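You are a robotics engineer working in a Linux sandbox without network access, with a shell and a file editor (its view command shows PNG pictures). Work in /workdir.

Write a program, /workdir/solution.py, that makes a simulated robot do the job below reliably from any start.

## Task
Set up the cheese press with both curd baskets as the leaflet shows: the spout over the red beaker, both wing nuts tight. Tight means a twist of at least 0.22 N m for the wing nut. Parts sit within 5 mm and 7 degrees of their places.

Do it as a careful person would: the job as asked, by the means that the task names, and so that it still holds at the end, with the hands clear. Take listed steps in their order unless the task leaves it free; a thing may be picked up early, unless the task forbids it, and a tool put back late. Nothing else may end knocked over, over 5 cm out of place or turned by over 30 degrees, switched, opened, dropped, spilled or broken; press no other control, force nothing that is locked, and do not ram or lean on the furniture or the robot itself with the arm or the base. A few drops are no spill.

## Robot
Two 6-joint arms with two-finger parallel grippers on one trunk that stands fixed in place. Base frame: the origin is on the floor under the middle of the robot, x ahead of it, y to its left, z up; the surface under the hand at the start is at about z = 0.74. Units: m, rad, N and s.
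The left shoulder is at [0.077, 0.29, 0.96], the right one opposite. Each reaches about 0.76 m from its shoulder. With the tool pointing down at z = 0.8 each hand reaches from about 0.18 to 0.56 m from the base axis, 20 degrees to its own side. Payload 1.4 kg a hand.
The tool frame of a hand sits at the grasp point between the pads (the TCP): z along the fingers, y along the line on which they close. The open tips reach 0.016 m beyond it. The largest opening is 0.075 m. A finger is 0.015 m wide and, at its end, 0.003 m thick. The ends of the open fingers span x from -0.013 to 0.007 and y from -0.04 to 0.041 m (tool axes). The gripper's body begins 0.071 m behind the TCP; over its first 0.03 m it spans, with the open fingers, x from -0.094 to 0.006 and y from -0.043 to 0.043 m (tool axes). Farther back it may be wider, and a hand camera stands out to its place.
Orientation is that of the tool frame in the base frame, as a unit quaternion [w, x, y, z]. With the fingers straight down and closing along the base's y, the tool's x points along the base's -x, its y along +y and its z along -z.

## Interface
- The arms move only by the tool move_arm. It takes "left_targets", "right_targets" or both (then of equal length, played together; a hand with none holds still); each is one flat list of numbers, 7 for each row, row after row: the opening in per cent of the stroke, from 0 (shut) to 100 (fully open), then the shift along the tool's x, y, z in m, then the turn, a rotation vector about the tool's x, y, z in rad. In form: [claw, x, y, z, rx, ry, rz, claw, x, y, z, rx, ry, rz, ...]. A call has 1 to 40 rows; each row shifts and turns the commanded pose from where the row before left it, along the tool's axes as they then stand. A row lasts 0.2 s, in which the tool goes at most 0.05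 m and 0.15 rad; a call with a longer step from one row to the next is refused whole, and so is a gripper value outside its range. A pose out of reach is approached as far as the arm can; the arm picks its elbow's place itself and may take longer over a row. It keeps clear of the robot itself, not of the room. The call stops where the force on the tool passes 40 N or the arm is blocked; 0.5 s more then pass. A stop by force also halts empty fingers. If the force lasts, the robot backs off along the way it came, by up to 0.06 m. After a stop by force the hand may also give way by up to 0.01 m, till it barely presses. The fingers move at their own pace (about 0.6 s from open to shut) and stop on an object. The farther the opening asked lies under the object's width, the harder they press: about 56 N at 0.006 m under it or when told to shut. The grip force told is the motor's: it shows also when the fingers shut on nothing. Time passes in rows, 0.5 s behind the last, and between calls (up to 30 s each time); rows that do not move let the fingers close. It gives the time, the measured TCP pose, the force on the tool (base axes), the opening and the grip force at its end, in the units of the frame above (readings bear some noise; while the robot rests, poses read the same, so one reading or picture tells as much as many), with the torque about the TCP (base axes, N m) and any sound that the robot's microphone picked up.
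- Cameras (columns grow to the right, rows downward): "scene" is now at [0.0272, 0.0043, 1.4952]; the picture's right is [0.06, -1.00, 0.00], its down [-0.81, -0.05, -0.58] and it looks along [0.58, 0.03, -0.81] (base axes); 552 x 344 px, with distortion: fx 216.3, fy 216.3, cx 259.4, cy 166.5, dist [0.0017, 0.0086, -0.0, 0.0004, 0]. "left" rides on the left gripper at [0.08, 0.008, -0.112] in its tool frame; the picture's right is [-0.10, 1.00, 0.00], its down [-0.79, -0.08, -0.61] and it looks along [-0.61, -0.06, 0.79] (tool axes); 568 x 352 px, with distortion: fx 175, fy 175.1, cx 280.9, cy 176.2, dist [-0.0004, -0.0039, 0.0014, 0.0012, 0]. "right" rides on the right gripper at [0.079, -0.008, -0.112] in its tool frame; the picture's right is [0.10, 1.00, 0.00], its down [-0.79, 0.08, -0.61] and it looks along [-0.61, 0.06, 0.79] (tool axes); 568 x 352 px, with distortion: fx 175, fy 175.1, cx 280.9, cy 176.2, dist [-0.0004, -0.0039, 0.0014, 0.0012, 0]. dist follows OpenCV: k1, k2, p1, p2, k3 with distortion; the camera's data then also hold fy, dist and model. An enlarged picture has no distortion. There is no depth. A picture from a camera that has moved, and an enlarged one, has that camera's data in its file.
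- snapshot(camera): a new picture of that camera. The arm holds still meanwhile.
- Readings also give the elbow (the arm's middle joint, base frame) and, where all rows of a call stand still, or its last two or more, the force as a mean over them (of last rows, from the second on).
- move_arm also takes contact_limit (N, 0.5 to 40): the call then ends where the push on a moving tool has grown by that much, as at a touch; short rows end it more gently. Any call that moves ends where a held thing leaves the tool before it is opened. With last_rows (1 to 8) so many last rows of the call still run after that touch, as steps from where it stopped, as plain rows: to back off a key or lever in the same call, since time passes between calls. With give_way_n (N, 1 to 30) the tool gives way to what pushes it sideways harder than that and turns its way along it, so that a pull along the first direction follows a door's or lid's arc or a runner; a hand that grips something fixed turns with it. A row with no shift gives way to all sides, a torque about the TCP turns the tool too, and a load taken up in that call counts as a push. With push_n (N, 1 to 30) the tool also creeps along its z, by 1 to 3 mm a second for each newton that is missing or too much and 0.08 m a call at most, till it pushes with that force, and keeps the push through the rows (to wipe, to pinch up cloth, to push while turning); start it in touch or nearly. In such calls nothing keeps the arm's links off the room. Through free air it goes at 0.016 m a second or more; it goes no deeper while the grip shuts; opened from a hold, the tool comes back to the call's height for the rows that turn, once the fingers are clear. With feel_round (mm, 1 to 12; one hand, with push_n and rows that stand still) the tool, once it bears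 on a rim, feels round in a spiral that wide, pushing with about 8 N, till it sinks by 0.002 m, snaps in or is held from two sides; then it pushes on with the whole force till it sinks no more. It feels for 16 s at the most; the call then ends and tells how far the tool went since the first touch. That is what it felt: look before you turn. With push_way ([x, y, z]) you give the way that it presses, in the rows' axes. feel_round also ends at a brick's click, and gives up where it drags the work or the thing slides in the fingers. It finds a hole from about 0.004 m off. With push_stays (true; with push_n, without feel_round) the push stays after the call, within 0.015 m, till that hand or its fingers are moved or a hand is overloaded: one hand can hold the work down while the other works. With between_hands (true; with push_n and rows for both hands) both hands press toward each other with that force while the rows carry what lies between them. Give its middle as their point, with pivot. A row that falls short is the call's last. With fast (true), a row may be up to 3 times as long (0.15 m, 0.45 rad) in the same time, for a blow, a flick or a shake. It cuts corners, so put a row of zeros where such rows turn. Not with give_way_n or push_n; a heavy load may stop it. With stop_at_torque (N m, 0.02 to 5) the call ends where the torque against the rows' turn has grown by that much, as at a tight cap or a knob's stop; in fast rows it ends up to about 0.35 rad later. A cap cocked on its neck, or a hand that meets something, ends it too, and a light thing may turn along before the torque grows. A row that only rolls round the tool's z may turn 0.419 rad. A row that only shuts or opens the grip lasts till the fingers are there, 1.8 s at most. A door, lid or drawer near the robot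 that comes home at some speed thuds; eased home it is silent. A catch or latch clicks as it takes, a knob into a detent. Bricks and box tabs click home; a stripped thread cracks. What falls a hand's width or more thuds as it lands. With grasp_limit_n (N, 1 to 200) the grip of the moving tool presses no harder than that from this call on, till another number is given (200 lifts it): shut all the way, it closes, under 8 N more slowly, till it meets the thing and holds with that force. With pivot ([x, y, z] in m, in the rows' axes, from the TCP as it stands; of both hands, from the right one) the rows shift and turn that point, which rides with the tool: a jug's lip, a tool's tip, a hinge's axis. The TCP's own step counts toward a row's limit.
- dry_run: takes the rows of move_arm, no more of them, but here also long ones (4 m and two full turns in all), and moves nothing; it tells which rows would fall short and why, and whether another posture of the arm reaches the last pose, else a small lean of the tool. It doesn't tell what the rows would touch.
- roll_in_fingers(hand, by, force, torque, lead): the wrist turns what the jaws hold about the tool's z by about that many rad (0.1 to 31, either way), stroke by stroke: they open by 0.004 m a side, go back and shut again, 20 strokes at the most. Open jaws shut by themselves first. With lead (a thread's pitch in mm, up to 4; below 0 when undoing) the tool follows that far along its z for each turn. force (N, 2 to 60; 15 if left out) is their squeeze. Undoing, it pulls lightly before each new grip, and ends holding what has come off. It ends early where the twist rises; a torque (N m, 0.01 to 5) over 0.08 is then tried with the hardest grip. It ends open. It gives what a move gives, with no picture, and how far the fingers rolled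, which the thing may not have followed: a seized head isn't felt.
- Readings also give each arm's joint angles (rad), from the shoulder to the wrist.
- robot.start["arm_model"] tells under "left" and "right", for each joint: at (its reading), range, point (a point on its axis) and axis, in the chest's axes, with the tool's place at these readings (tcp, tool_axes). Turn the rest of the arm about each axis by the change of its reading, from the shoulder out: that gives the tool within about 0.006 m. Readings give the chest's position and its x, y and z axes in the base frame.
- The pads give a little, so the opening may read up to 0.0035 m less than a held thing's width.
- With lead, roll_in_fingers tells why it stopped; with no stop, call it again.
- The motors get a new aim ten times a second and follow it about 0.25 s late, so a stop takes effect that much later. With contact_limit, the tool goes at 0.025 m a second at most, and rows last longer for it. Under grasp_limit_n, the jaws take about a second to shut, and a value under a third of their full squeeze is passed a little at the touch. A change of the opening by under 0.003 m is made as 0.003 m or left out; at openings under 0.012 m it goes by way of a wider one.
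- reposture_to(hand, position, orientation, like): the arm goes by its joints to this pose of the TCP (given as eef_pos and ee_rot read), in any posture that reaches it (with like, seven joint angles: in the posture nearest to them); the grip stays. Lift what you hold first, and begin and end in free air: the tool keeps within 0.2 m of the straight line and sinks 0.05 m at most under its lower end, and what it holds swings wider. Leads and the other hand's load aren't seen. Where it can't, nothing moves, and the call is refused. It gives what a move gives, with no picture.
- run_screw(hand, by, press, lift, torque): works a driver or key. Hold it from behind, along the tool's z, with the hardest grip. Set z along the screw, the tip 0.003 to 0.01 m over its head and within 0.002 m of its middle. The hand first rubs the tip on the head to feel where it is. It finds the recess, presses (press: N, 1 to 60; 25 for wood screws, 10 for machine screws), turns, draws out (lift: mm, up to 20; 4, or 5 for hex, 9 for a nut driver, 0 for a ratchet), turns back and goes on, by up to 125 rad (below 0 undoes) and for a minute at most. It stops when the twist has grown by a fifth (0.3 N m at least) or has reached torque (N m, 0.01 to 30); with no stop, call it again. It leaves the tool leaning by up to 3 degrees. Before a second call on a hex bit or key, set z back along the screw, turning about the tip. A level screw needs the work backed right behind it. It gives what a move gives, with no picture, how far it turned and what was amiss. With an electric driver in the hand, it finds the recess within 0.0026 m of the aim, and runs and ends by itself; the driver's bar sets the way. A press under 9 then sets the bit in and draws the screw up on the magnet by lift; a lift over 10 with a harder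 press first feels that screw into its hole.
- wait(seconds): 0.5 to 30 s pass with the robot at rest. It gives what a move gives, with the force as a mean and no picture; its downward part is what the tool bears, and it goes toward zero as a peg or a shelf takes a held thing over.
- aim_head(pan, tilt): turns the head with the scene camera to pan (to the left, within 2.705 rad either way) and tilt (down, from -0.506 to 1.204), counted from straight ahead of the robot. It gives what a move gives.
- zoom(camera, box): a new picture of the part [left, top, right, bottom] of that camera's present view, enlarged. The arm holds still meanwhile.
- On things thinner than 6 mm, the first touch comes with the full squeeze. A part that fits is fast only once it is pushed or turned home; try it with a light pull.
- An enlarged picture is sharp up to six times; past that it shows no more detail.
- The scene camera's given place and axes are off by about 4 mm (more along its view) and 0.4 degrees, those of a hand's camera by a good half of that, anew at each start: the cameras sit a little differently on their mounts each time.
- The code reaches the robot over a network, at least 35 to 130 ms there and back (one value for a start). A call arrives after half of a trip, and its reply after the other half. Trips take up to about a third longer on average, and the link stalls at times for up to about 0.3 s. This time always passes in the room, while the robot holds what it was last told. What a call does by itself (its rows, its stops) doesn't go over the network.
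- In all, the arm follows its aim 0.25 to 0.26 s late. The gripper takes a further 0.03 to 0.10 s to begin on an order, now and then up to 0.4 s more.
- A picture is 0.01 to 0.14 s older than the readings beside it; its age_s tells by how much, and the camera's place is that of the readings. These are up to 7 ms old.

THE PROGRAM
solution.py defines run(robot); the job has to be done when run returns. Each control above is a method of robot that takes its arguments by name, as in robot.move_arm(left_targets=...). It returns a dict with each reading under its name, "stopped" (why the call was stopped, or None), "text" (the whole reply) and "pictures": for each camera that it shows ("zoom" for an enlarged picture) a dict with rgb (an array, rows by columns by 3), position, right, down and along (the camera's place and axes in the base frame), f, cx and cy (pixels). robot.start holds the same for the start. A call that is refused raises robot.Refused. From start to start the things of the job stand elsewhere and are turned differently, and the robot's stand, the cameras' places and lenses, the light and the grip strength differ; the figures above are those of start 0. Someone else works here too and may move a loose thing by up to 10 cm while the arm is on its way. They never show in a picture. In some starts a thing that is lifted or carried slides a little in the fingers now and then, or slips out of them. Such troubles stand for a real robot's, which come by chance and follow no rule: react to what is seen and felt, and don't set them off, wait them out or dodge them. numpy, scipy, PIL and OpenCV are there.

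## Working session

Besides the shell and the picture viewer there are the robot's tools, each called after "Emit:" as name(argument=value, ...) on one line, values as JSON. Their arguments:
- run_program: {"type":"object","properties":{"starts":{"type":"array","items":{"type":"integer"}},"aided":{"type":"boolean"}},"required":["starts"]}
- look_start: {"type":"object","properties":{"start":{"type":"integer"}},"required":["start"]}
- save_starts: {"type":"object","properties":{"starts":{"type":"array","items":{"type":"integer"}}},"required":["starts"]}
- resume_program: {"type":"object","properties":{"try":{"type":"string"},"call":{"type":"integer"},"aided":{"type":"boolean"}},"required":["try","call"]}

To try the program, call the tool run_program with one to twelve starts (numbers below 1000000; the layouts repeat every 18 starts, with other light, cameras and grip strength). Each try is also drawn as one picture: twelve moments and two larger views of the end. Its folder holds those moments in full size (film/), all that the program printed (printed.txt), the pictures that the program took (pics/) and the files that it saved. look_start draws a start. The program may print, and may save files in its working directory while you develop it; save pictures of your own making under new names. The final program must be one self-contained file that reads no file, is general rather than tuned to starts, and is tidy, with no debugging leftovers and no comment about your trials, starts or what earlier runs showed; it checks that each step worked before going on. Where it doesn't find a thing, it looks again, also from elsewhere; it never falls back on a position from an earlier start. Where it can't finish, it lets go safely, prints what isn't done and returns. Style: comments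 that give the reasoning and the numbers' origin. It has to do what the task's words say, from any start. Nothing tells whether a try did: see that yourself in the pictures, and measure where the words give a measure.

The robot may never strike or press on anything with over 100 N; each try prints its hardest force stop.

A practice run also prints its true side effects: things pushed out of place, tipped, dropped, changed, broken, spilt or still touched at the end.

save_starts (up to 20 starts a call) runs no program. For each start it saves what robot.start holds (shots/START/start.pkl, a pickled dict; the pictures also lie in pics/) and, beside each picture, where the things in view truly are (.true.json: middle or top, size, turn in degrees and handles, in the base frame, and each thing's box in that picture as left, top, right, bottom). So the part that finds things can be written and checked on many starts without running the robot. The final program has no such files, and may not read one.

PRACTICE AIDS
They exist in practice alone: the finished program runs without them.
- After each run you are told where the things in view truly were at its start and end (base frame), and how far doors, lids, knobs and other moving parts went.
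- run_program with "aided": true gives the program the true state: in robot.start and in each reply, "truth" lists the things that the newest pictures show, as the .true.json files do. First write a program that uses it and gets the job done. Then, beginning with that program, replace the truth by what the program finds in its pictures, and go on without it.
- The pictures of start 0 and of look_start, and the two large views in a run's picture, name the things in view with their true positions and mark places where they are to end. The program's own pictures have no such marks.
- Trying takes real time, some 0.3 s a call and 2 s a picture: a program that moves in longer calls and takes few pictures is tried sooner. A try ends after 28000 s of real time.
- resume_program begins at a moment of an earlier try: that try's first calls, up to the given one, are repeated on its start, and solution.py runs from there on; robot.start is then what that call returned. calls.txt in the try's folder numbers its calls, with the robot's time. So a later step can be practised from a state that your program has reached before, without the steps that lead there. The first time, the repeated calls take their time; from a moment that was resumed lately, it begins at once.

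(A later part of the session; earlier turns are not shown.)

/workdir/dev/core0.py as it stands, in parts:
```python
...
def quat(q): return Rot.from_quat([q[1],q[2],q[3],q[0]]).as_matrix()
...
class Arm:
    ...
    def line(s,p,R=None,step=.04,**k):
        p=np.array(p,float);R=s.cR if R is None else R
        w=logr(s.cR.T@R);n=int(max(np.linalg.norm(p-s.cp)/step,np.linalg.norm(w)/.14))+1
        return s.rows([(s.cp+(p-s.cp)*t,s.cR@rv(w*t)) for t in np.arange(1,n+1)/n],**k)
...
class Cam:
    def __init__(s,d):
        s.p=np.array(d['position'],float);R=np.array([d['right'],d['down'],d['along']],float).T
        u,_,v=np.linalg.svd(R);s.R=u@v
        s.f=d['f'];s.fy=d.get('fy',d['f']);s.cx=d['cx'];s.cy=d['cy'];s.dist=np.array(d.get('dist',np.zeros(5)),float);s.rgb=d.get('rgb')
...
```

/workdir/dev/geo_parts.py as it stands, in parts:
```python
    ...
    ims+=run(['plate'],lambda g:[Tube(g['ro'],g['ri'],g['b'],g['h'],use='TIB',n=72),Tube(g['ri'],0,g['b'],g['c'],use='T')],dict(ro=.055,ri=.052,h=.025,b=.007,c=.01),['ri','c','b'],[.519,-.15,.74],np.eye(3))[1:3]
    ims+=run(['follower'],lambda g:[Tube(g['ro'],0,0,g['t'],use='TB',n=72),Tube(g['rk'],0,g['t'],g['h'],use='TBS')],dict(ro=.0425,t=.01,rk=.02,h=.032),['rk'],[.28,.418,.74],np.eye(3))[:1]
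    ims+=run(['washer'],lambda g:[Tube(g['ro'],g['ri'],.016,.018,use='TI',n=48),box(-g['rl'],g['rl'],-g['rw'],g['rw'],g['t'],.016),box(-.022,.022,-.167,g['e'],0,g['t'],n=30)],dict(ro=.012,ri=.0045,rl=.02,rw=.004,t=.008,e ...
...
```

View /workdir/view/a.png

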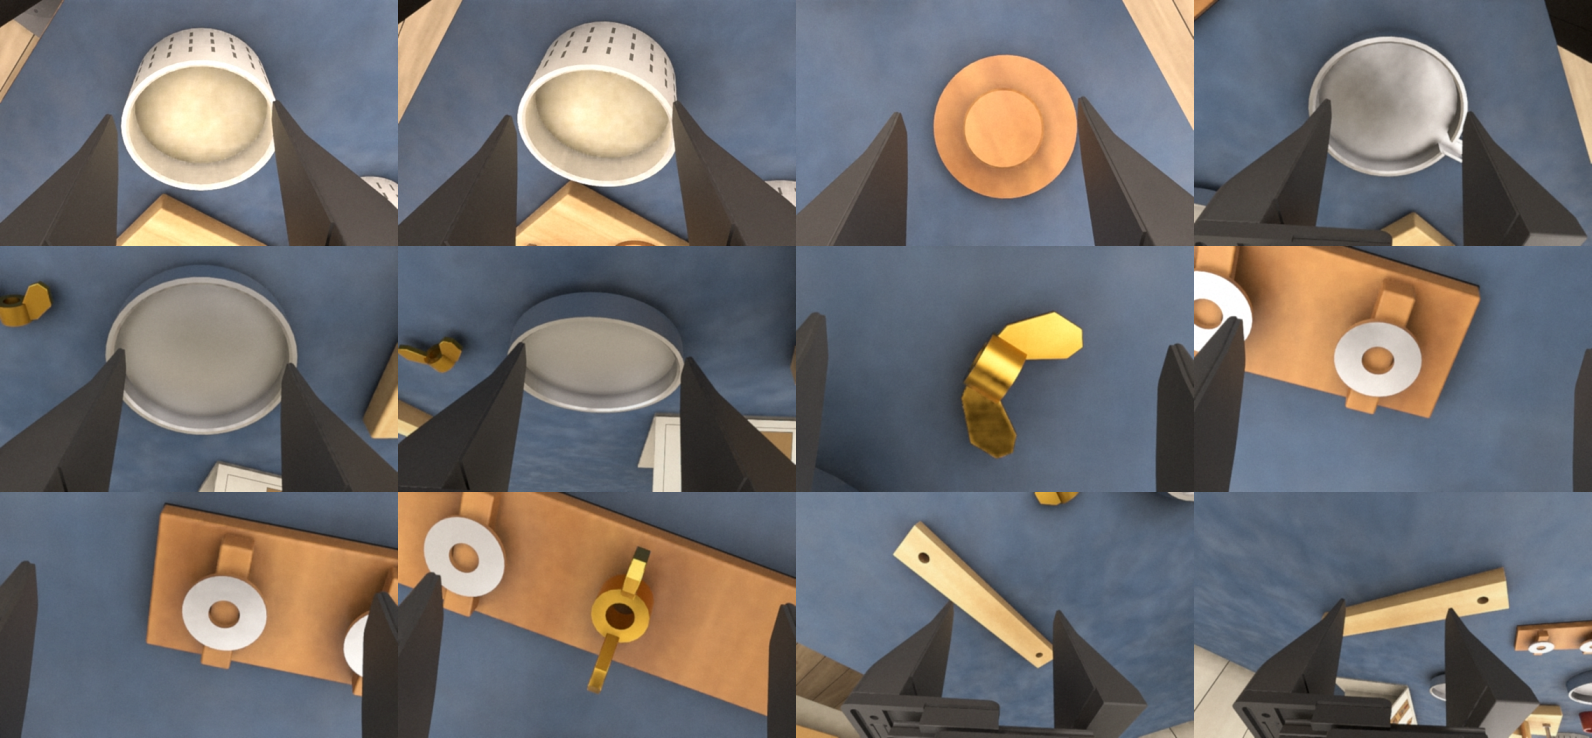

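```bash
cd /workdir/src; cat > s0_head.py <<'EOF'
"""Sets up the cheese press in the leaflet's order.

The arms' readings are degrees off, while the parts fit within a millimetre.  So the program
keeps one Kalman filter over the arms' errors, the cameras' mounts and every part's pose, and
feeds it with edge-model fits from enlarged pictures.  Contact is sensed as lag: the soft arm
falls behind its command when something bears it.

Poses are 4x4 matrices, in metres and radians.  The parts' sizes are written in millimetres;
they were measured in enlarged pictures of the parts.
"""
import cv2
import numpy as np
from scipy.linalg import block_diag
from scipy.sparse.csgraph import dijkstra
from scipy.spatial import ConvexHull
from scipy.spatial.transform import Rotation

MM = 1e-3
DEG = np.pi / 180
X, Y, Z = range(3)
TABLE = 0.74    # height of the table top, from the task


class Trouble(Exception):
    """A step did not work out."""


EOF
cat > s1_geometry.py <<'EOF'
# ---------------------------------------------------------------------------- poses

def shift(offset):
    """The pose (or poses) that only shifts."""
    offset = np.asarray(offset, float)
    pose = np.zeros(offset.shape[:-1] + (4, 4)) + np.eye(4)
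    pose[..., :3, 3] = offset
    return pose


def rise(height):
    """The pose (or poses) that only shifts along z."""
    return shift(np.multiply.outer(height, [0, 0, 1]))


def spin(axis, angle):
    """The pose (or poses) that only turns about X, Y or Z."""
    angle = np.asarray(angle, float)
    i, j = (axis + 1) % 3, (axis + 2) % 3
    pose = np.zeros(angle.shape + (4, 4)) + np.eye(4)
    pose[..., i, i] = pose[..., j, j] = np.cos(angle)
    pose[..., j, i] = np.sin(angle)
    pose[..., i, j] = -np.sin(angle)
    return pose


def nudge(step):
    """The pose (or poses) of a step: three numbers of shift, then a rotation vector."""
    step = np.asarray(step, float)
    pose = shift(step[..., :3])
    pose[..., :3, :3] = Rotation.from_rotvec(step[..., 3:]).as_matrix()
    return pose


def inverse(pose):
    back = np.zeros_like(pose) + np.eye(4)
    back[..., :3, :3] = np.swapaxes(pose[..., :3, :3], -1, -2)
    back[..., :3, 3:] = -back[..., :3, :3] @ pose[..., :3, 3:]
    return back


def gap(start, end):
    """The step that leads from start to end, in start's axes."""
    between = inverse(start) @ end
    turn = Rotation.from_matrix(between[..., :3, :3]).as_rotvec()
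    return np.concatenate([between[..., :3, 3], turn], -1)


def carry(pose, points):
    """Points given in the pose's axes, in the axes that the pose is given in."""
    points = np.asarray(points, float)
    if points.ndim == 1:
        return pose[..., :3, :3] @ points + pose[..., :3, 3]
    return points @ np.swapaxes(pose[..., :3, :3], -1, -2) + pose[..., None, :3, 3]


def adjoint(pose):
    """Takes a small step in the pose's axes to the same step in the outer axes."""
    turn = pose[:3, :3]
    matrix = block_diag(turn, turn)
    matrix[:3, 3:] = np.cross(pose[:3, 3], turn.T).T
    return matrix


def length(vector):
    return np.sqrt(np.einsum('...i,...i->...', vector, vector))


def heading(pose):
    """Angle of the pose's x axis, seen from above."""
    return np.arctan2(pose[..., 1, 0], pose[..., 0, 0])


def tilt(pose):
    """Angle between the pose's z axis and the vertical."""
    return np.arccos(np.clip(pose[..., 2, 2], -1, 1))


def upright(pose, height):
    """The pose with its tilt taken out, set at the given height."""
    return shift([pose[0, 3], pose[1, 3], height]) @ spin(Z, heading(pose))


def wrapped(angle, period=2 * np.pi):
    return (angle + period / 2) % period - period / 2


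EOF
cat > s2_shapes.py <<'EOF'
# ---------------------------------------------------------------------------- shapes
# A part is a list of tubes and prisms.  Each gives the edges that a camera would see, tells
# which points it hides from an eye, and how far points are from it.

SKIN = 0.3 * MM     # a shape is shrunk by this much when hiding, so that its own edges show


class Tube:
    """An upright tube, or a cylinder if inner is 0.  Sizes are given in mm."""

    def __init__(self, outer, inner, low, high, at=(0, 0), shows='top mouth foot sides', count=48):
        self.outer, self.inner, self.low, self.high = np.multiply([outer, inner, low, high], MM)
        self.at = np.array([*at, 0]) * MM
        self.shows, self.count = shows, count

    def edges(self, eye):
        angle = (np.arange(self.count) + 0.5) * 2 * np.pi / self.count
        out = np.stack([np.cos(angle), np.sin(angle), 0 * angle], 1)
        circles = (('top', self.outer, self.high), ('mouth', self.inner, self.high),
                   ('foot', self.outer, self.low), ('throat', self.inner, self.low))
        edges = [(self.at + radius * out + [0, 0, z], out[:, [1, 0, 2]] * [-1, 1, 0])
                 for name, radius, z in circles if radius and name in self.shows]
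        if 'sides' in self.shows:
            x, y, _ = eye - self.at
            count = int(np.clip((self.high - self.low) / (4 * MM), 3, 30))
            z = self.low + (self.high - self.low) * (np.arange(count) + 0.5) / count
            for side in (-1, 1):
                graze = np.arctan2(y, x) + side * np.arccos(min(1, self.outer / np.hypot(x, y)))
                foot = self.at + self.outer * np.array([np.cos(graze), np.sin(graze), 0])
                edges.append((foot + np.outer(z, [0, 0, 1]), np.tile([0, 0, 1.], (count, 1))))
        return edges

    def hides(self, points, eye):
        start, ray = points - self.at, eye - points
        climb = np.where(np.abs(ray[:, 2]) < 1e-9, 1e-9, ray[:, 2])
        ends = (np.array([[self.low + SKIN], [self.high - SKIN]]) - start[:, 2]) / climb
        run = (ray[:, :2] ** 2).sum(1) + 1e-12
        nearest = -(start[:, :2] * ray[:, :2]).sum(1) / run
        miss = (start[:, :2] ** 2).sum(1) - nearest ** 2 * run

        def half_chord(radius):
            return np.sqrt(np.maximum(radius ** 2 - miss, 0) / run)

        wall = half_chord(self.outer - SKIN)
        enter = np.maximum(np.maximum(ends.min(0), nearest - wall), 0)
        leave = np.minimum(np.minimum(ends.max(0), nearest + wall), 1)
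        bore = half_chord(self.inner + SKIN) if self.inner else 0
        return (leave > enter) & ((enter < nearest - bore) | (leave > nearest + bore))

    def distance(self, points):
        radius = length(points[:, :2] - self.at[:2])
        across = np.maximum(radius - self.outer, self.inner - radius if self.inner else -1)
        along = np.maximum(points[:, 2] - self.high, self.low - points[:, 2])
        return (np.hypot(np.maximum(across, 0), np.maximum(along, 0))
                + np.minimum(np.maximum(across, along), 0))


class Prism:
    """A convex outline swept along an axis from low to high.  Sizes are given in mm."""

    def __init__(self, outline, low, high, axis=Z, spacing=5, shows=True):
        outline, n = np.array(outline, float), len(outline)
        corners = np.concatenate([np.insert(outline, axis, end, 1) for end in (low, high)]) * MM
        self.faces = np.unique(ConvexHull(corners).equations.round(9), axis=0)
        self.lines = []
        for i in range(n * shows):
            for a, b in ((i, (i + 1) % n), (n + i, n + (i + 1) % n), (i, n + i)):
                run = corners[b] - corners[a]
                count = max(1, int(length(run) / MM / spacing))
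                points = corners[a] + np.outer((np.arange(count) + 0.5) / count, run)
                self.lines.append((points, np.tile(run / length(run), (count, 1))))
        self.corners = corners

    def edges(self, eye):
        return self.lines

    def hides(self, points, eye):
        height = points @ self.faces[:, :3].T + self.faces[:, 3] + SKIN
        climb = (eye - points) @ self.faces[:, :3].T
        crossing = -height / np.where(np.abs(climb) < 1e-12, 1e-12, climb)
        enter = np.where(climb < 0, crossing, 0).max(1).clip(0)
        return enter < np.where(climb >= 0, crossing, 1).min(1).clip(None, 1)

    def distance(self, points):
        return (points @ self.faces[:, :3].T + self.faces[:, 3]).max(1)


def box(x0, x1, y0, y1, z0, z1, **options):
    return Prism([(x0, y0), (x1, y0), (x1, y1), (x0, y1)], z0, z1, **options)


class Model:
    """The shapes of one kind of part, with a ball round them all for quick tests."""

    def __init__(self, name, shapes):
        self.name, self.shapes = name, shapes
        hull = np.concatenate([shape.corners if isinstance(shape, Prism) else shape.at + [
            (shape.outer * np.cos(angle), shape.outer * np.sin(angle), z)
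            for angle in np.arange(16) * np.pi / 8 for z in (shape.low, shape.high)]
            for shape in shapes])
        self.hull = hull
        self.middle = (hull.min(0) + hull.max(0)) / 2
        self.radius = length(hull - self.middle).max()
        self.height = hull[:, 2].max()

    def outline(self, eye):
        """Points on the edges that the part itself leaves in view, their tangents and edges."""
        edges = [edge for shape in self.shapes for edge in shape.edges(eye)]
        points, tangents = (np.concatenate(column) for column in zip(*edges))
        number = np.repeat(np.arange(len(edges)), [len(edge[0]) for edge in edges])
        seen = ~self.hides(points, eye)
        return points[seen], tangents[seen], number[seen]

    def hides(self, points, eye):
        return np.any([shape.hides(points, eye) for shape in self.shapes], 0)

    def distance(self, points):
        return np.min([shape.distance(points) for shape in self.shapes], 0)


# Each part's origin lies under its middle.  The press has its rods along x and the beaker's
# ring toward -y; the tray has its spout toward -y; the nut has its wings along x.
ROD_X, ROD_TOP, RING_Y, PLINTH, PEDESTAL = 88, 223, -83, 18, 54
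WING = [(8.2, 1.4), (12.1, 2), (22, 11), (22, 20), (18, 23), (13.1, 21), (6.9, 11.5)]
PRESS = Model('press', [
    box(-112, 112, -118, 70, 0, PLINTH, spacing=7),
    Tube(56, 0, PLINTH, PEDESTAL),
    Tube(27, 23.6, PLINTH, 21, at=(0, RING_Y), shows='top mouth', count=24),
    *[Tube(4, 0, PLINTH, 60, at=(x, y), shows='sides') for x in (-42.6, 42.6)
      for y in (-42.6, 42.6)],
    *[Tube(3.8, 0, 26, ROD_TOP - 1, at=(x, 0), shows='sides') for x in (-ROD_X, ROD_X)],
    *[Tube(3, 0, ROD_TOP - 1, ROD_TOP, at=(x, 0), shows='top', count=12)
      for x in (-ROD_X, ROD_X)]])
BEAKER = Model('beaker', [Tube(22, 20, 0, 32, count=36), Tube(20, 0, 0, 2, shows='')])
TRAY = Model('tray', [Tube(55, 52.3, 0, 18, shows='top mouth foot', count=64),
                      Tube(52.3, 0, 0, 2.5, shows='top'),
                      box(-10.5, 10.5, -76, -54, 0, 11, spacing=2.5)])
PLATE = Model('drip plate', [Tube(55, 52.3, 7, 25, shows='top mouth foot', count=64),
                             Tube(52.3, 0, 7, 10, shows='top'), Tube(26, 23, 0, 7, shows='')])
BASKET = Model('basket', [Tube(48, 44.5, 0, 52, count=64), Tube(44.5, 0, 0, 32, shows='top')])
FOLLOWER = Model('follower', [Tube(42.5, 0, 0, 10, shows='top foot', count=64),
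                              Tube(20.3, 0, 10, 32, count=40)])
BAR = Model('bar', [box(-108, 108, -17, 17, 0, 18, spacing=4),
                    *[Tube(4.7, 0, 17, 18, at=(x, 0), shows='top', count=20)
                      for x in (-ROD_X, ROD_X)]])
WASHER = Model('washer', [Tube(12, 4.5, 0, 2, shows='top mouth', count=40)])
NUT = Model('wing nut', [Tube(8.3, 4.2, 0, 11.5, count=24),
                         *[Prism(np.multiply(WING, [side, 1]), -2, 2, axis=Y, spacing=2)
                           for side in (-1, 1)]])
RAILS = (25, 72)
BOARD = Model('parts board', [box(-22, 22, -95, 95, 0, 8),
                              *[box(-20, 20, y - 4.2, y + 4.2, 8, 16, spacing=4) for y in RAILS]])
LEAFLET = Model('leaflet', [Prism([(-140, 0), (53, 0), (0, 265)], -210, 210, axis=X, spacing=10)])
# The grey plate that carries the shoulders, in the base frame above the table's height.
CHASSIS = Model('chassis', [box(-400, 140, -420, 420, -100, 155, shows=False)])


EOF
cat > s3_belief.py <<'EOF'
# ---------------------------------------------------------------------------- belief

class Belief:
    """One Kalman filter over everything that is known only roughly.

    Its members hold their own estimates; each gives pose(), jacobian() (the small step of that
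    pose, in the base frame, for each of the filter's numbers) and correct(step).
    """

    def __init__(self):
        self.cov = np.zeros((0, 0))
        self.members = []

    def enrol(self, member, sigma):
        first = len(self.cov)
        self.cov = block_diag(self.cov, np.diag(np.square(sigma)))
        self.members.append(member)
        return slice(first, len(self.cov))

    def fade(self, slots, keep, sigma):
        """Keeps a share of what is known of these numbers and adds fresh doubt."""
        self.cov[slots, :] *= keep
        self.cov[:, slots] *= keep
        self.cov[slots, slots] += np.diag(np.square(sigma))

    def relative(self, observer, thing):
        """The thing's pose in the observer's axes, and its jacobian in the thing's axes."""
        pose = thing.pose()
        jacobian = adjoint(inverse(pose)) @ (thing.jacobian() - observer.jacobian())
        return inverse(observer.pose()) @ pose, jacobian

    def doubt(self, observer, thing):
        jacobian = self.relative(observer, thing)[1]
        return jacobian @ self.cov @ jacobian.T

    def fuse(self, observer, thing, seen, information, pull):
        """Takes in a fit: the relative pose seen, its information, and the edges' pull there."""
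        taken = np.zeros(len(self.cov))
        for _ in range(3):      # repeated, since the first corrections are some degrees large
            expected, jacobian = self.relative(observer, thing)
            spread = self.cov @ jacobian.T
            gain = spread @ np.linalg.inv(np.eye(6) + information @ jacobian @ spread)
            step = gain @ (information @ (gap(expected, seen) + jacobian @ taken) + pull) - taken
            for member in self.members:
                member.correct(step[member.slots])
            taken += step
        self.cov -= gain @ information @ spread.T
        self.cov = (self.cov + self.cov.T) / 2


def sigmas(across, height, tipping, turning):
    """Six standard deviations of a pose from four, given in mm and degrees."""
    return np.array([across * MM] * 2 + [height * MM] + [tipping * DEG] * 2 + [turning * DEG])


class Frame:
    """A pose relative to a parent (None: the base frame), as a member of the belief."""

    def __init__(self, belief, parent, local, sigma):
        self.belief, self.parent, self.local = belief, parent, local
        self.slots = belief.enrol(self, sigma)

    def pose(self):
        return self.parent.pose() @ self.local if self.parent else self.local

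    def jacobian(self):
        jacobian = self.parent.jacobian() if self.parent else np.zeros((6, len(self.belief.cov)))
        jacobian[:, self.slots] += adjoint(self.pose())
        return jacobian

    def correct(self, step):
        self.local = self.local @ nudge(step)

    def put(self, parent, pose, sigma):
        """Starts afresh from this pose in the base frame, from now on riding on the parent."""
        self.parent = parent
        self.local = inverse(parent.pose()) @ pose if parent else pose
        self.belief.fade(self.slots, 0, sigma)

    def loosen(self, sigma):
        self.belief.fade(self.slots, 1, sigma)


class Thing(Frame):
    def __init__(self, belief, model, pose, sigma):
        super().__init__(belief, None, pose, sigma)
        self.model = model


EOF
cat > s4_arm.py <<'EOF'
# ---------------------------------------------------------------------------- arms
# Links and ranges are those of robot.start["arm_model"], counted alike for both arms, and with
# the third, fourth and fifth joint at zero when the forearm is level and the tool points down.

UPPER_ARM, FOREARM, FOREARM_KINK, WRIST_DROP, SHOULDER_OUT = 0.264, 0.245, 0.06, 0.074, 0.02
DOWN = spin(Y, np.pi)
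WRIST_TO_TOOL = shift([-0.044, 0, -0.1663]) @ DOWN
LINKS = shift([[0, 0, 0], [SHOULDER_OUT, 0, 0], [0, 0, UPPER_ARM], [FOREARM, 0, FOREARM_KINK],
               [0, 0, -WRIST_DROP], [0, 0, 0]])
AXES = (Z, Y, Y, Y, X, Z)
# The elbow is straight at -1.33; it is kept bent a little, where it still sets the reach well.
LOWEST = np.array([-2.58, -1.535, -1.15, -3.106, -1.535, -2.059])
HIGHEST = np.array([2.58, 2.059, 1.483, -0.035, 1.535, 2.059])
LEVERS = np.array([0.45, 0.45, 0.35, 0.2, 0.17, 0.08])     # the hand's way per radian, roughly
STROKE = 0.075


def link_poses(foot, joints):
    """The six links' poses and the tool's, for one set of joint angles or many."""
    poses = [foot]
    for index, (link, axis) in enumerate(zip(LINKS, AXES)):
        poses.append(poses[-1] @ link @ spin(axis, joints[..., index]))
    return poses[1:] + [poses[-1] @ WRIST_TO_TOOL]


def joints_for(foot, tool):
    """The joint angles for tool poses; out of reach, the elbow comes out straight."""
    wrist = inverse(foot) @ tool @ inverse(WRIST_TO_TOOL)
    swing = np.arctan2(wrist[..., 1, 3], wrist[..., 0, 3])
    wrist = spin(Z, -swing) @ wrist
    pitch = np.arctan2(wrist[..., 0, 2], wrist[..., 2, 2])
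    side = -np.arcsin(np.clip(wrist[..., 1, 2], -1, 1))
    roll = heading(spin(X, -side) @ spin(Y, -pitch) @ wrist)
    out = wrist[..., 0, 3] - SHOULDER_OUT + WRIST_DROP * np.sin(pitch)
    up = wrist[..., 2, 3] + WRIST_DROP * np.cos(pitch)
    span, forearm = np.hypot(out, up), np.hypot(FOREARM, FOREARM_KINK)
    cosine = (UPPER_ARM ** 2 + span ** 2 - forearm ** 2) / (2 * UPPER_ARM * span)
    shoulder = np.arctan2(out, up) - np.arccos(np.clip(cosine, -1, 1))
    slope = np.arctan2(FOREARM_KINK, FOREARM) - np.arctan2(
        up - UPPER_ARM * np.cos(shoulder), out - UPPER_ARM * np.sin(shoulder))
    return np.stack([swing, shoulder, slope - shoulder, pitch - slope, side, roll], -1)


def leeway(joints):
    """How far the joints are from the ends of their ranges; negative beyond them."""
    return np.minimum(joints - LOWEST, HIGHEST - joints).min(-1)


def sag_pattern(joints):
    """How gravity's bending of the joints varies with the posture, for five unknown amounts."""
    slope = joints[..., 1] + joints[..., 2]
    pitch = slope + joints[..., 3]
    pattern = np.zeros(joints.shape + (5,))
    pattern[..., 1, 0] = np.sin(joints[..., 1])
    pattern[..., 1, 1] = pattern[..., 2, 2] = np.cos(slope)
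    pattern[..., 3, 3] = np.sin(pitch)
    pattern[..., 4, 4] = np.sin(joints[..., 4]) * np.cos(pitch)
    return pattern


def finger_balls():
    """Balls (x, y, z, radius) that fill the finger on the +y side when the hand is shut.

    In pictures the finger is a wedge: one edge straight at x = 7 mm, the other slanting.
    """
    balls = []
    for z in (14.5, 9, 3, -5, -14, -25, -37, -50, -62):
        radius = np.interp(z, [-55, -14, 16], [24, 6.5, 3]) / 2
        back = np.interp(z, [-56, -45, -30, -5, 16], [-94, -66, -47, -24, -8]) + radius
        count = int((7 - radius - back) / (5 + radius)) + 2
        balls += [(x, radius, z, radius) for x in np.linspace(back, 7 - radius, count)]
    return np.array(balls) * MM


FINGER = finger_balls()
# The gripper's body, its motor, the camera's stalk and the camera, in the tool's axes.
PALM = np.array([(x, y, -80, 17) for x in (-80, -56, -32, -8) for y in (-30, 0, 30)]
                + [(-44, 0, z, 33) for z in (-110, -140)]
                + [(x, 0, -128, 9) for x in (0, 20, 40, 60)] + [(91, 0, -126, 22)]) * MM
# Upper arm, forearm and wrist, by the number of the link that they ride on.
LIMBS = {1: np.array([(0, 0, z, 50) for z in (0, 66, 132, 198, 264)]) * MM,
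         2: np.array([(x, 0, 55, 45) for x in (40, 90, 140, 195, 245)]) * MM,
         3: np.array([(0, 0, -74, 40), (65, 0, -70, 42), (40, 0, -20, 38)]) * MM}
# The fingertips' corners in the tool's axes, and the middle of the pads just behind them.
TIP_CORNERS = np.array([(7, 0, 16), (-8, 0, 16)]) * MM
PAD = np.array([0, 0, 9]) * MM
PLAY = np.array([1.5, 1.5, 1.5, 2.5, 2.5, 2.5]) * 1e-3   # backlash and flex, per joint


class Arm:
    """One arm: what its readings mean, and how to move it.

    The true joint angles are the readings plus an offset, sag and play; the foot is off too.
    All poses that go in and out are true ones.
    """

    def __init__(self, robot, belief, side):
        self.robot, self.belief, self.side = robot, belief, side
        self.sign = 1 if side == 'left' else -1
        self.foot = shift([0.06, 0.3 * self.sign, 0.96])
        self.errors = np.zeros(20)
        self.offset, self.sag, self.foot_error, self.play = np.split(self.errors, [6, 11, 14])
        self.slots = belief.enrol(self, np.r_[[1 * DEG] * 3, [3.5 * DEG] * 3, [0.004] * 5,
                                              [12 * MM] * 3, PLAY])
        self.joints = None
        self.read(robot.start)
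        self.command = self.reading     # the pose last commanded, in the readings' terms
        self.lead = np.zeros(6)         # added to the joints' aim, to make up for friction
        self.opening = self.width
        self.held = None

    def read(self, reply):
        w, x, y, z = reply[self.side + '_ee_rot']
        reading = shift(reply[self.side + '_eef_pos'])
        reading[:3, :3] = Rotation.from_quat([x, y, z, w]).as_matrix()
        self.width = reply[self.side + '_width']
        self.squeeze = reply[self.side + '_grasp_force']
        self.stand_at(reading)

    def stand_at(self, reading):
        """Takes a new reading.  What is known of the play is lost over about a radian's travel."""
        joints = joints_for(self.foot, reading)
        if self.joints is not None:
            keep = np.exp(-length(joints - self.joints))
            self.play *= keep
            self.belief.fade(slice(self.slots.stop - 6, self.slots.stop), keep,
                             PLAY * np.sqrt(1 - keep ** 2))
        self.reading, self.joints = reading, joints

    def bend(self, joints):
        return self.offset + self.play + sag_pattern(joints) @ self.sag

    def links(self, joints):
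        return link_poses(shift(self.foot_error) @ self.foot, joints + self.bend(joints))

    def solve(self, tool):
        """The joint readings at which the tool truly has these poses."""
        joints = joints_for(shift(self.foot_error) @ self.foot, tool)
        return joints - self.bend(joints - self.offset)

    def pose(self):
        return self.links(self.joints)[-1]

    def jacobian(self):
        screws = np.stack([adjoint(link)[:, 3 + axis]
                           for link, axis in zip(self.links(self.joints), AXES)], 1)
        jacobian = np.zeros((6, len(self.belief.cov)))
        jacobian[:, self.slots] = np.hstack([screws, screws @ sag_pattern(self.joints),
                                             np.eye(6, 3), screws])
        return jacobian

    def correct(self, step):
        self.errors += step

    def hand_balls(self, width):
        finger = FINGER + [0, width / 2, 0, 0]
        return np.concatenate([finger, finger * [1, -1, 1, 1], PALM])

    def balls(self, joints, width):
        """Centres and radii of the balls that fill the hand and the arm."""
        links = self.links(joints)
        groups = [(links[-1], self.hand_balls(width))] + [(links[i], LIMBS[i]) for i in LIMBS]
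        return (np.concatenate([carry(pose, balls[:, :3]) for pose, balls in groups], -2),
                np.concatenate([balls[:, 3] for _, balls in groups]))

    def send(self, joints, **options):
        """Plays these joint readings as rows.  A stop by force or a block is a trouble."""
        poses = link_poses(self.foot, np.asarray(joints) + self.lead)[-1]
        for first in range(0, len(poses), 40):
            part = poses[first:first + 40]
            steps = gap(np.concatenate([[self.command], part[:-1]]), part)
            rows = np.insert(steps, 0, 100 * np.clip(self.opening / STROKE, 0, 1), 1)
            reply = self.robot.move_arm(**{self.side + '_targets': rows.ravel().tolist()},
                                        **options)
            self.command = part[-1]
            self.read(reply)
            if reply['stopped']:
                self.command = self.reading
                self.lead[:] = 0
                raise Trouble(f'the {self.side} arm was {reply["stopped"]}')

    def aim(self):
        """The joint readings that were last asked for."""
        return joints_for(self.foot, self.command) - self.lead

    def follow(self, path, stride):
        """Moves through joint readings, with at most stride (one value a leg) to a row."""
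        path = np.concatenate([[self.aim()], path])
        tools = link_poses(self.foot, path)[-1]
        legs = gap(tools[:-1], tools[1:])
        rows = np.maximum(length(legs[:, :3]) / stride, length(legs[:, 3:]) / np.minimum(
            0.12, 10 * np.asarray(stride)))
        clock = np.r_[0, np.cumsum(rows + 1e-9)]
        ticks = np.linspace(0, clock[-1], int(clock[-1]) + 2)[1:]
        self.send(np.stack([np.interp(ticks, clock, angles) for angles in path.T], 1))

    def glide(self, tool, stride=8 * MM):
        """Moves the tool in a straight line."""
        start = self.links(self.aim())[-1]
        step = gap(start, tool)
        count = int(length(step[:3]) / 0.01 + length(step[3:]) / 0.05) + 1
        path = self.solve(start @ nudge(np.outer(np.arange(1, count + 1) / count, step)))
        if leeway(path[-1]) < -0.02:
            raise Trouble(f'the {self.side} arm cannot reach that far')
        self.follow(path, stride)

    def settle(self, tool, point=PAD, within=0.5 * MM, tries=5):
        """Leads the aim beyond the pose until friction lets the point (tool axes) get there."""
        self.glide(tool)
        for _ in range(tries):
            here = self.pose()
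            miss = carry(tool, point) - carry(here, point)
            if length(miss * [1, 1, 0.35]) < within and length(gap(here, tool)[3:]) < 15 * within:
                break
            goal = self.solve(tool)
            self.lead += 0.8 * (goal - self.joints)
            self.lead = self.lead.clip(-0.025, 0.025)   # beyond any friction: something is there
            self.send([goal])

    def grip(self, opening, **options):
        """Opens or shuts the fingers where they are, and waits for them."""
        self.opening = opening
        self.send([self.aim()] * 2, **options)


EOF
python - <<'EOF'
import glob,sys,pickle
src=''.join(open(f).read() for f in sorted(glob.glob('/workdir/src/s*.py')));exec(src)
class R: start=pickle.load(open('/workdir/shots/3/start.pkl','rb'))
np.set_printoptions(suppress=True,precision=4)
b=Belief()
for s in ['left','right']:
    a=Arm(R,b,s);print(a.joints,R.start[s+'_joint angles'],gap(a.reading,a.pose()),leeway(a.joints))
    q=np.random.uniform(LOWEST,HIGHEST,(1000,6));q[:,1]=np.random.uniform(0,1.5,1000);q[:,2]=np.random.uniform(-1.1,.5,1000);e=np.abs(joints_for(a.foot,link_poses(a.foot,q)[-1])-q).max(1);print((e<1e-6).mean())
print(len(FINGER),len(a.balls(a.joints,.05)[1]))
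EOF
```

```text
[-0.2649  0.2117  0.049  -0.2569 -0.0011  0.2669] [0.265, 0.213, 0.0, 1.618, 1.314, 1.569, 0.267] [-0.  0.  0.  0. -0.  0.] 0.22185646610877482
0.97
[-0.4845  0.0892  0.0695 -0.1661 -0.0097  0.4865] [-0.485, 0.089, 0.0, 1.641, 1.407, 1.58, -0.487] [ 0.  0.  0. -0.  0.  0.] 0.13108661971849903
0.976
43 118
```

```bash
cd /workdir/dev; python - <<'EOF'
from vis0 import *
np.set_printoptions(suppress=True,linewidth=200,precision=5)
for run in ['007_start1','007_start5']:
  start,log=pickle.load(open(f'/workdir/runs/{run}/log.pkl','rb'))
  for hand in ['left','right']:
    A=[];b=[];Rs=[]
    for h,last,r in log:
        if r is None or last is None or h!=hand: continue
        k=list(r['pictures'])[0];c=Cam(r['pictures'][k]);R=quat(last[h+'_ee_rot']);A.append(np.hstack([R,np.eye(3)]));b.append(c.p-last[h+'_eef_pos']);Rs.append(R.T@c.R)
    x=np.linalg.lstsq(np.vstack(A),np.concatenate(b),rcond=None)[0];print(run,hand,x,(np.vstack(A)@x-np.concatenate(b)).std(),Rot.from_matrix(Rs).mean().as_euler('ZXY',degrees=True))
EOF
cd ../src; cat > s5_vision.py <<'EOF'
# ---------------------------------------------------------------------------- vision

DIRECTIONS = 8      # edge directions that the rough search tells apart
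RANDOM = np.random.default_rng(0)   # all searches draw from this, so a run can be repeated


def camera_pose(data):
    pose = shift(data['position'])
    axes = np.array([data['right'], data['down'], data['along']], float).T
    pose[:3, :3] = Rotation.from_matrix(axes).as_matrix()
    return pose


class Camera(Frame):
    """The scene camera, or the one on an arm.  The mounts' doubts are those of the task."""

    def __init__(self, robot, belief, data, arm=None):
        self.robot, self.arm = robot, arm
        self.name = arm.side if arm else 'scene'
        self.f, self.centre = data['f'], np.array([data['cx'], data['cy']])
        self.size = np.array(data['rgb'].shape[1::-1])
        if arm:
            self.mount = (shift([0.0795, 0.0077 * arm.sign, -0.112])
                          @ spin(Z, (90 + 5.6 * arm.sign) * DEG) @ spin(X, -37.75 * DEG))
            # The pictures' places and the tool's readings differ by a constant millimetre.
            self.bias = shift((arm.reading @ self.mount - camera_pose(data))[:3, 3])
            super().__init__(belief, arm, self.mount, sigmas(2, 3, 0.25, 0.25))
        else:
            super().__init__(belief, None, camera_pose(data), sigmas(4, 6, 0.4, 0.4))

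    def pixels(self, points):
        """Where points of the base frame lie in the plain view; those behind it lie far off."""
        local = carry(inverse(self.pose()), points)
        return self.f * local[..., :2] / local[..., 2:].clip(0.01) + self.centre

    def enlarge(self, low, high):
        """A picture of the view's part between these pixels, as large as is still of use."""
        least = 1 / 4 if self.arm else 1 / 6
        low, high = np.clip([low, high], 0, self.size)
        half = self.size * np.clip(((high - low) / self.size).max(), least, 1) / 2
        middle = np.clip((low + high) / 2, half, self.size - half)
        corners = [int(round(value)) for value in (*(middle - half), *(middle + half))]
        data = self.robot.zoom(camera=self.name, box=corners)['pictures']['zoom']
        if self.arm:
            self.arm.stand_at(self.bias @ camera_pose(data) @ inverse(self.mount))
        return Picture(self, data['rgb'], data['f'], (data['cx'], data['cy']))


class Picture:
    """An undistorted picture, with the edge measures that fitting needs."""

    def __init__(self, camera, rgb, f, centre):
        self.camera, self.rgb, self.f, self.centre = camera, rgb, f, np.array(centre)
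        self.size = np.array(rgb.shape[1::-1])
        self.smooth = cv2.GaussianBlur(rgb.astype(np.float32), (0, 0), 0.8)
        self.slopes = [cv2.Sobel(self.smooth, -1, *order, scale=1 / 8)
                       for order in ((1, 0), (0, 1))]
        # An edge counts half where its slope is three times the picture's usual one.
        self.knee = max(3, 3 * np.median(length(self.slopes[0][::4, ::4])))
        self.pyramid = []

    def project(self, points):
        """Pixels of points that are given in the camera's axes."""
        return self.f * points[..., :2] / points[..., 2:].clip(0.01) + self.centre

    def inside(self, pixels, border=4):
        return np.all((pixels > border) & (pixels < self.size - 1 - border), -1)

    def strength(self, slope):
        return slope ** 2 / (slope ** 2 + self.knee ** 2)

    def edge_map(self, level):
        """For each direction: the strongest edge across it within 2 ** level pixels or so."""
        if not self.pyramid:
            dx, dy = self.slopes
            xx, xy, yy = (np.einsum('...i,...i->...', a, b) for a, b in ((dx, dx), (dx, dy),
                                                                          (dy, dy)))
            power = self.strength(np.sqrt(xx + yy))
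            normal = np.arctan2(2 * xy, xx - yy) / 2
            self.pyramid.append(np.stack([
                power * np.cos(normal - np.float32(k * np.pi / DIRECTIONS)) ** 6
                for k in range(DIRECTIONS)], -1))
        while len(self.pyramid) <= level:
            self.pyramid.append(cv2.dilate(self.pyramid[-1], np.ones((3, 3)))[::2, ::2].copy())
        return cv2.GaussianBlur(self.pyramid[level], (3, 3), 0)

    def nearest_edges(self, pixels, normals, reach):
        """How far along each normal the best edge lies, and how strong it is."""
        steps = np.arange(-reach - 1, reach + 1.1, 0.5)
        profile = 0
        for aside in (-1.5, 0, 1.5):
            grid = ((pixels + aside * normals[:, ::-1] * [1, -1])[:, None]
                    + steps[:, None] * normals[:, None]).astype(np.float32)
            profile = profile + cv2.remap(self.smooth, grid, None, cv2.INTER_LINEAR,
                                          borderMode=cv2.BORDER_REPLICATE) / 3
        slope = length(profile[:, 2:] - profile[:, :-2])
        before, here, after, steps = slope[:, :-2], slope[:, 1:-1], slope[:, 2:], steps[2:-2]
        peaks = (here >= before) & (here > after)
        merit = peaks * np.sqrt(here.clip(0, 8 * self.knee)) * np.exp(-(steps / reach) ** 2)
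        best = np.arange(len(pixels)), merit.argmax(1)
        curve = np.minimum(before[best] - 2 * here[best] + after[best], -1e-6)
        offset = steps[best[1]] + (0.25 * (before[best] - after[best]) / curve).clip(-0.5, 0.5)
        return offset, self.strength(here[best]) * peaks[best]


class Fit:
    """Fits a model's visible edge points to a picture, near an expected pose."""

    def __init__(self, picture, expected, doubt, outline):
        self.picture, self.expected = picture, expected
        self.doubt = doubt + np.eye(6) * 1e-12
        self.prior = np.linalg.inv(self.doubt)
        self.points, self.tangents, self.edges = outline
        self.distance = np.median(carry(expected, self.points)[:, 2])
        # The models are good to about 0.15 mm, the edges' places to under a pixel.
        self.blur = np.hypot(0.6, 0.15 * MM * picture.f / self.distance)
        trials = [self.refine(pose) for pose in self.rough_poses()]
        _, self.score, self.pose = max(trials, key=lambda trial: trial[0])

    def linearise(self, pose):
        """The points' pixels, the edges' normals, and the pixels' change for a small step."""
        local = carry(pose, self.points)
        pixels = self.picture.project(local)
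        slope = np.concatenate([np.broadcast_to(np.eye(2), (len(local), 2, 2)),
                                -local[:, :2, None] / local[:, 2:, None]], 2)
        slope = (slope * (self.picture.f / local[:, 2:, None])) @ pose[:3, :3]
        along = (slope @ self.tangents[..., None])[..., 0]
        normals = along[:, ::-1] * [-1, 1] / (length(along)[:, None] + 1e-9)
        return pixels, normals, np.concatenate([slope, np.cross(self.points[:, None], slope)], 2)

    def rough_poses(self):
        """Draws poses from the doubt and narrows them down on ever finer edge maps."""
        pixels, normals, moves = (part[::len(self.points) // 120 + 1]
                                  for part in self.linearise(self.expected))
        across = np.einsum('ni,nij->nj', normals, moves)
        stiffness = across.T @ across / len(across)
        direction = np.round(np.arctan2(normals[:, 1], normals[:, 0]) * DIRECTIONS / np.pi)
        spread = np.sqrt(np.trace(stiffness @ self.doubt))
        steps = np.zeros((1, 6))
        scatter = 2 * self.doubt
        for level in range(int(np.clip(np.log2(spread / 3 + 1e-9), 0, 4)), -1, -1):
            fresh = RANDOM.normal(size=(1500, 6)) @ np.linalg.cholesky(scatter).T
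            steps = np.concatenate([steps, steps[np.arange(1500) % len(steps)] + fresh])
            strengths = self.picture.edge_map(level)
            at = np.rint((pixels + np.einsum('nij,kj->kni', moves, steps, optimize=True))
                         / 2 ** level).astype(int).clip(0, np.array(strengths.shape[1::-1]) - 1)
            merit = strengths[at[..., 1], at[..., 0], direction.astype(int) % DIRECTIONS].mean(1)
            ranked = steps[np.argsort(self.penalty(steps) - merit)[:300]]
            kept = []
            while len(ranked) and len(kept) < (12 if level else 5):
                kept.append(ranked[0])
                apart = ranked - ranked[0]
                ranked = ranked[((apart @ stiffness) * apart).sum(1) > (1.5 * 2 ** level) ** 2]
            steps = np.array(kept)
            scatter = np.linalg.inv(self.prior / 2 + stiffness / (0.8 * 2 ** level) ** 2)
        return self.expected @ nudge(np.concatenate([steps, np.zeros((1, 6))]))

    def penalty(self, steps):
        """A pose five standard deviations off has to match a twentieth of its edges better."""
        return 0.002 * ((steps @ self.prior) * steps).sum(-1)

    def residuals(self, pose, reach):
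        pixels, normals, moves = self.linearise(pose)
        offset, strength = self.picture.nearest_edges(pixels, normals, reach)
        return np.einsum('ni,nij->nj', normals, moves), offset, strength

    def refine(self, pose):
        for reach in (5, 4, 3, 3):
            jacobian, offset, strength = self.residuals(pose, reach)
            so_far, step = gap(self.expected, pose), np.zeros(6)
            for _ in range(4):
                miss = (offset - jacobian @ step) / (self.blur * reach / 3)
                weighted = jacobian.T * (strength / (1 + miss ** 2) ** 1.5)
                step = np.linalg.solve(weighted @ jacobian + self.prior,
                                       weighted @ offset - self.prior @ so_far)
            pose = pose @ nudge(step)
        score = np.mean(strength * np.exp(-0.5 * ((offset - jacobian @ step) / self.blur) ** 2))
        return score - self.penalty(gap(self.expected, pose)), score, pose

    def evidence(self):
        """Information and pull at the fitted pose.

        Each edge as a whole may lie off by the blur, and no fit is trusted below 0.1 mm and
        0.1 degrees; without that, hundreds of points would claim far too much.
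        """
        jacobian, offset, strength = self.residuals(self.pose, 3)
        weight = strength / (1 + (offset / self.blur) ** 2) ** 1.5 / 0.6 ** 2
        both = np.column_stack([jacobian, offset])
        member = self.edges == np.unique(self.edges)[:, None]
        sums = member @ (both * weight[:, None])
        normal = (both.T * weight) @ both - sums.T / (member @ weight + 2 / self.blur ** 2) @ sums
        floor = np.diag(sigmas(0.1, 0.1, 0.1, 0.1) ** 2)
        capped = np.linalg.solve(np.eye(6) + normal[:6, :6] @ floor, normal[:6])
        return capped[:, :6], capped[:, 6]


EOF
cat > s6_world.py <<'EOF'
# ---------------------------------------------------------------------------- world

FAR = 0.05      # clearances are told apart only up to here


class World:
    """The belief with its members: looking at things, and keeping clear of them."""

    def __init__(self, robot):
        self.robot = robot
        self.belief = Belief()
        self.arms = [Arm(robot, self.belief, side) for side in ('left', 'right')]
        for arm in self.arms:
            arm.camera = Camera(robot, self.belief, robot.start['pictures'][arm.side], arm)
        # With the head set so, the whole table is in view; it stays, so its errors stay too.
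        robot.aim_head(pan=0.1, tilt=0.9)
        self.scene = Camera(robot, self.belief, robot.snapshot(camera='scene')['pictures']['scene'])
        self.things = []
        self.add(CHASSIS, rise(TABLE), sigmas(0, 0, 0, 0))

    def add(self, model, pose, sigma):
        self.things.append(Thing(self.belief, model, pose, sigma))
        return self.things[-1]

    def hidden(self, points, eye, ignore=(), arms=None):
        """Which points are hidden from the eye, by things or by the arms."""
        hidden = np.zeros(len(points), bool)
        rays = points - eye
        reach = length(rays)
        rays /= reach[:, None]

        def crossed(centres, radii):
            along = (rays @ (centres - eye).T).clip(0, reach[:, None])
            return length(eye + along[..., None] * rays[:, None] - centres) < radii

        for arm in self.arms if arms is None else arms:
            centres, radii = arm.balls(arm.joints, arm.width)
            others = length(centres - eye) > 0.04   # not the camera's own case and stalk
            hidden |= crossed(centres[others], radii[others] + 2.5 * MM).any(1)
        for thing in self.things:
            pose, model = thing.pose(), thing.model
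            if thing not in ignore and crossed(carry(pose, model.middle)[None], model.radius).any():
                back = inverse(pose)
                hidden |= model.hides(carry(back, points), carry(back, eye))
        return hidden

    def outline(self, camera, thing):
        """The thing's edge points that the camera should see, and the share that this is."""
        pose, eye = thing.pose(), camera.pose()[:3, 3]
        outline = thing.model.outline(carry(inverse(pose), eye))
        points = carry(pose, outline[0])
        pixels = camera.pixels(points)
        seen = np.all((pixels > 0) & (pixels < camera.size), 1) & ~self.hidden(points, eye, [thing])
        return [part[seen] for part in outline], seen.mean()

    def look(self, camera, things, around=None):
        """Takes one picture of the things, or of the points given, and learns from it.

        Returns each thing's score (the share of its edges found), or None if it is out of view.
        """
        if around is None:
            around = np.concatenate([carry(thing.pose(), self.outline(camera, thing)[0][0])
                                     for thing in things])
        if len(around) < 2:
            return [None] * len(things)
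        pixels = camera.pixels(around)
        doubt = self.belief.doubt(camera, things[0])
        margin = 3 + 2 * camera.f * np.sqrt(np.trace(doubt[:3, :3])) / length(
            around.mean(0) - camera.pose()[:3, 3])
        picture = camera.enlarge(pixels.min(0) - margin, pixels.max(0) + margin)
        return [self.recognise(picture, thing) for thing in things]

    def fit(self, picture, thing):
        outline, _ = self.outline(picture.camera, thing)
        expected, _ = self.belief.relative(picture.camera, thing)
        inside = picture.inside(picture.project(carry(expected, outline[0])))
        if inside.sum() < 25:
            return None
        return Fit(picture, expected, self.belief.doubt(picture.camera, thing),
                   [part[inside] for part in outline])

    def recognise(self, picture, thing):
        fit = self.fit(picture, thing)
        if fit and fit.score > FOUND:
            self.belief.fuse(picture.camera, thing, fit.pose, *fit.evidence())
        return fit and fit.score

    def clearance(self, centres, radii, things):
        """For each row of balls: the least distance to these things, up to FAR."""
        least = np.full(centres.shape[:-1], FAR) + radii
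        for thing in things:
            pose, model = thing.pose(), thing.model
            near = length(centres - carry(pose, model.middle)) < model.radius + least
            if near.any():
                distance = model.distance(carry(inverse(pose), centres[near]))
                least[near] = np.minimum(least[near], distance)
        return (least - radii).min(-1)

    def room(self, arm, joints, width):
        """Clearance of the arm and of what it holds, in each of these postures."""
        centres, radii = arm.balls(joints, width)
        if arm.held:
            load = arm.held.model.hull
            centres = np.concatenate([centres, carry(arm.links(joints)[-1] @ arm.held.local,
                                                     load)], 1)
            radii = np.r_[radii, np.full(len(load), 2 * MM)]
        room = self.clearance(centres, radii, [t for t in self.things if t is not arm.held])
        room = np.minimum(room, (centres[..., 2] - radii).min(1) - TABLE)
        other = self.arms[arm is self.arms[0]]
        for centre, radius in zip(*(part[2 * len(FINGER) - 1::2]
                                    for part in other.balls(other.joints, other.width))):
            if length(centres[:, 0] - centre).min() < 0.45:
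                room = np.minimum(room, (length(centres - centre) - radii).min(1) - radius - 0.02)
        return room

    def route(self, arm, goal):
        """Joint readings from here to the goal's, and the room at each: a lazy road map."""
        width = arm.width if arm.held else max(arm.width, arm.opening)
        nodes = np.array([arm.aim(), goal])
        ends, end_room = nodes.copy(), self.room(arm, nodes, width)
        lean = tilt(arm.links(nodes)[-1] @ arm.held.local).max() if arm.held else np.pi
        legs = {}

        def passable(joints, wanted):
            # Near the ends the room cannot be more than it is there.
            eased = end_room - 2 * MM + 0.12 * length((joints[:, None] - ends) * LEVERS)
            room = self.room(arm, joints, width)
            good = room > np.minimum(wanted, eased.min(1))
            if arm.held:
                good &= tilt(arm.links(joints)[-1] @ arm.held.local) < lean + 15 * DEG
            return good, room

        for wanted in (25, 25, 20, 15, 12, 8, 8):
            good = passable(fresh := self.waypoints(arm, ends), wanted * MM)[0]
            nodes = np.concatenate([nodes, fresh[good][:50]])
            cost = length((nodes[:, None] - nodes) * LEVERS) + 0.03
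            cost += cost ** 2       # short legs are likelier to be free
            for (a, b), leg in legs.items():
                if leg is None and wanted > 20:
                    cost[a, b] = np.inf
            for _ in range(80):
                distance, previous = dijkstra(cost, indices=0, return_predecessors=True)
                if np.isinf(distance[1]):
                    break
                stops = [1]
                while stops[0]:
                    stops.insert(0, previous[stops[0]])
                for a, b in zip(stops, stops[1:]):
                    if not legs.get((a, b)):
                        count = int(length((nodes[a] - nodes[b]) * LEVERS) / 0.012) + 2
                        joints = np.linspace(nodes[a], nodes[b], count)[1:]
                        good, room = passable(joints, wanted * MM)
                        legs[a, b] = (joints, room) if good.all() else None
                    if not legs[a, b]:
                        cost[a, b] = np.inf
                        break
                else:
                    parts = [legs[leg] for leg in zip(stops, stops[1:])]
                    return [np.concatenate(column) for column in zip(*parts)]
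        raise Trouble(f'the {arm.side} arm finds no free way')

    def waypoints(self, arm, ends, count=400):
        """Random postures above and between the ends, which keep a load level."""
        tools = arm.links(ends)[-1][RANDOM.integers(2, size=count)]
        places = arm.links(ends[0] + RANDOM.beta(0.4, 0.4, (count, 1)) * (ends[1] - ends[0]))[-1]
        scatter = RANDOM.uniform(0, 1, count) ** 1.5
        tools = spin(Z, RANDOM.normal(0, 1.2 * scatter)) @ tools
        if not arm.held:
            tools = tools @ spin(Y, RANDOM.normal(0, 0.6 * scatter))
        tools[:, :3, 3] = places[:, :3, 3] + RANDOM.normal(0, 0.1, (count, 3)) * scatter[:, None]
        tools[:, 2, 3] += RANDOM.uniform(0, 0.25, count)
        joints = arm.solve(tools)
        return joints[leeway(joints) > 0.02]

    def travel(self, arm, goal):
        """Takes the arm to a tool pose or to joint readings, slower where there is less room."""
        goal = arm.solve(goal) if np.ndim(goal) == 2 else np.asarray(goal, float)
        arm.lead[:] = 0
        path, room = self.route(arm, goal)
        # The arm cuts corners by about a third of a row, as it follows 0.25 s late.
        arm.follow(path, np.clip(0.8 * room, 8 * MM, 30 * MM if arm.held else 40 * MM))


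FOUND = 0.4

EOF
```

```text
007_start1 left [ 0.07948  0.00778 -0.11197 -0.0001  -0.00125  0.00016] 0.00016312765346179195 [ 95.55845 -37.73701  -0.01035]
007_start1 right [ 0.07945 -0.00784 -0.11215  0.00043  0.0005  -0.00009] 0.00015278243632410273 [ 84.40266 -37.70546  -0.00308]
007_start5 left [ 0.07953  0.00775 -0.112    0.00117  0.00012  0.00014] 0.00015473760225038282 [ 95.60314 -37.77045  -0.06101]
007_start5 right [ 0.07948 -0.00773 -0.11194 -0.00045  0.00024  0.00001] 0.00017241336550722093 [ 84.43306 -37.72976  -0.05935]
```

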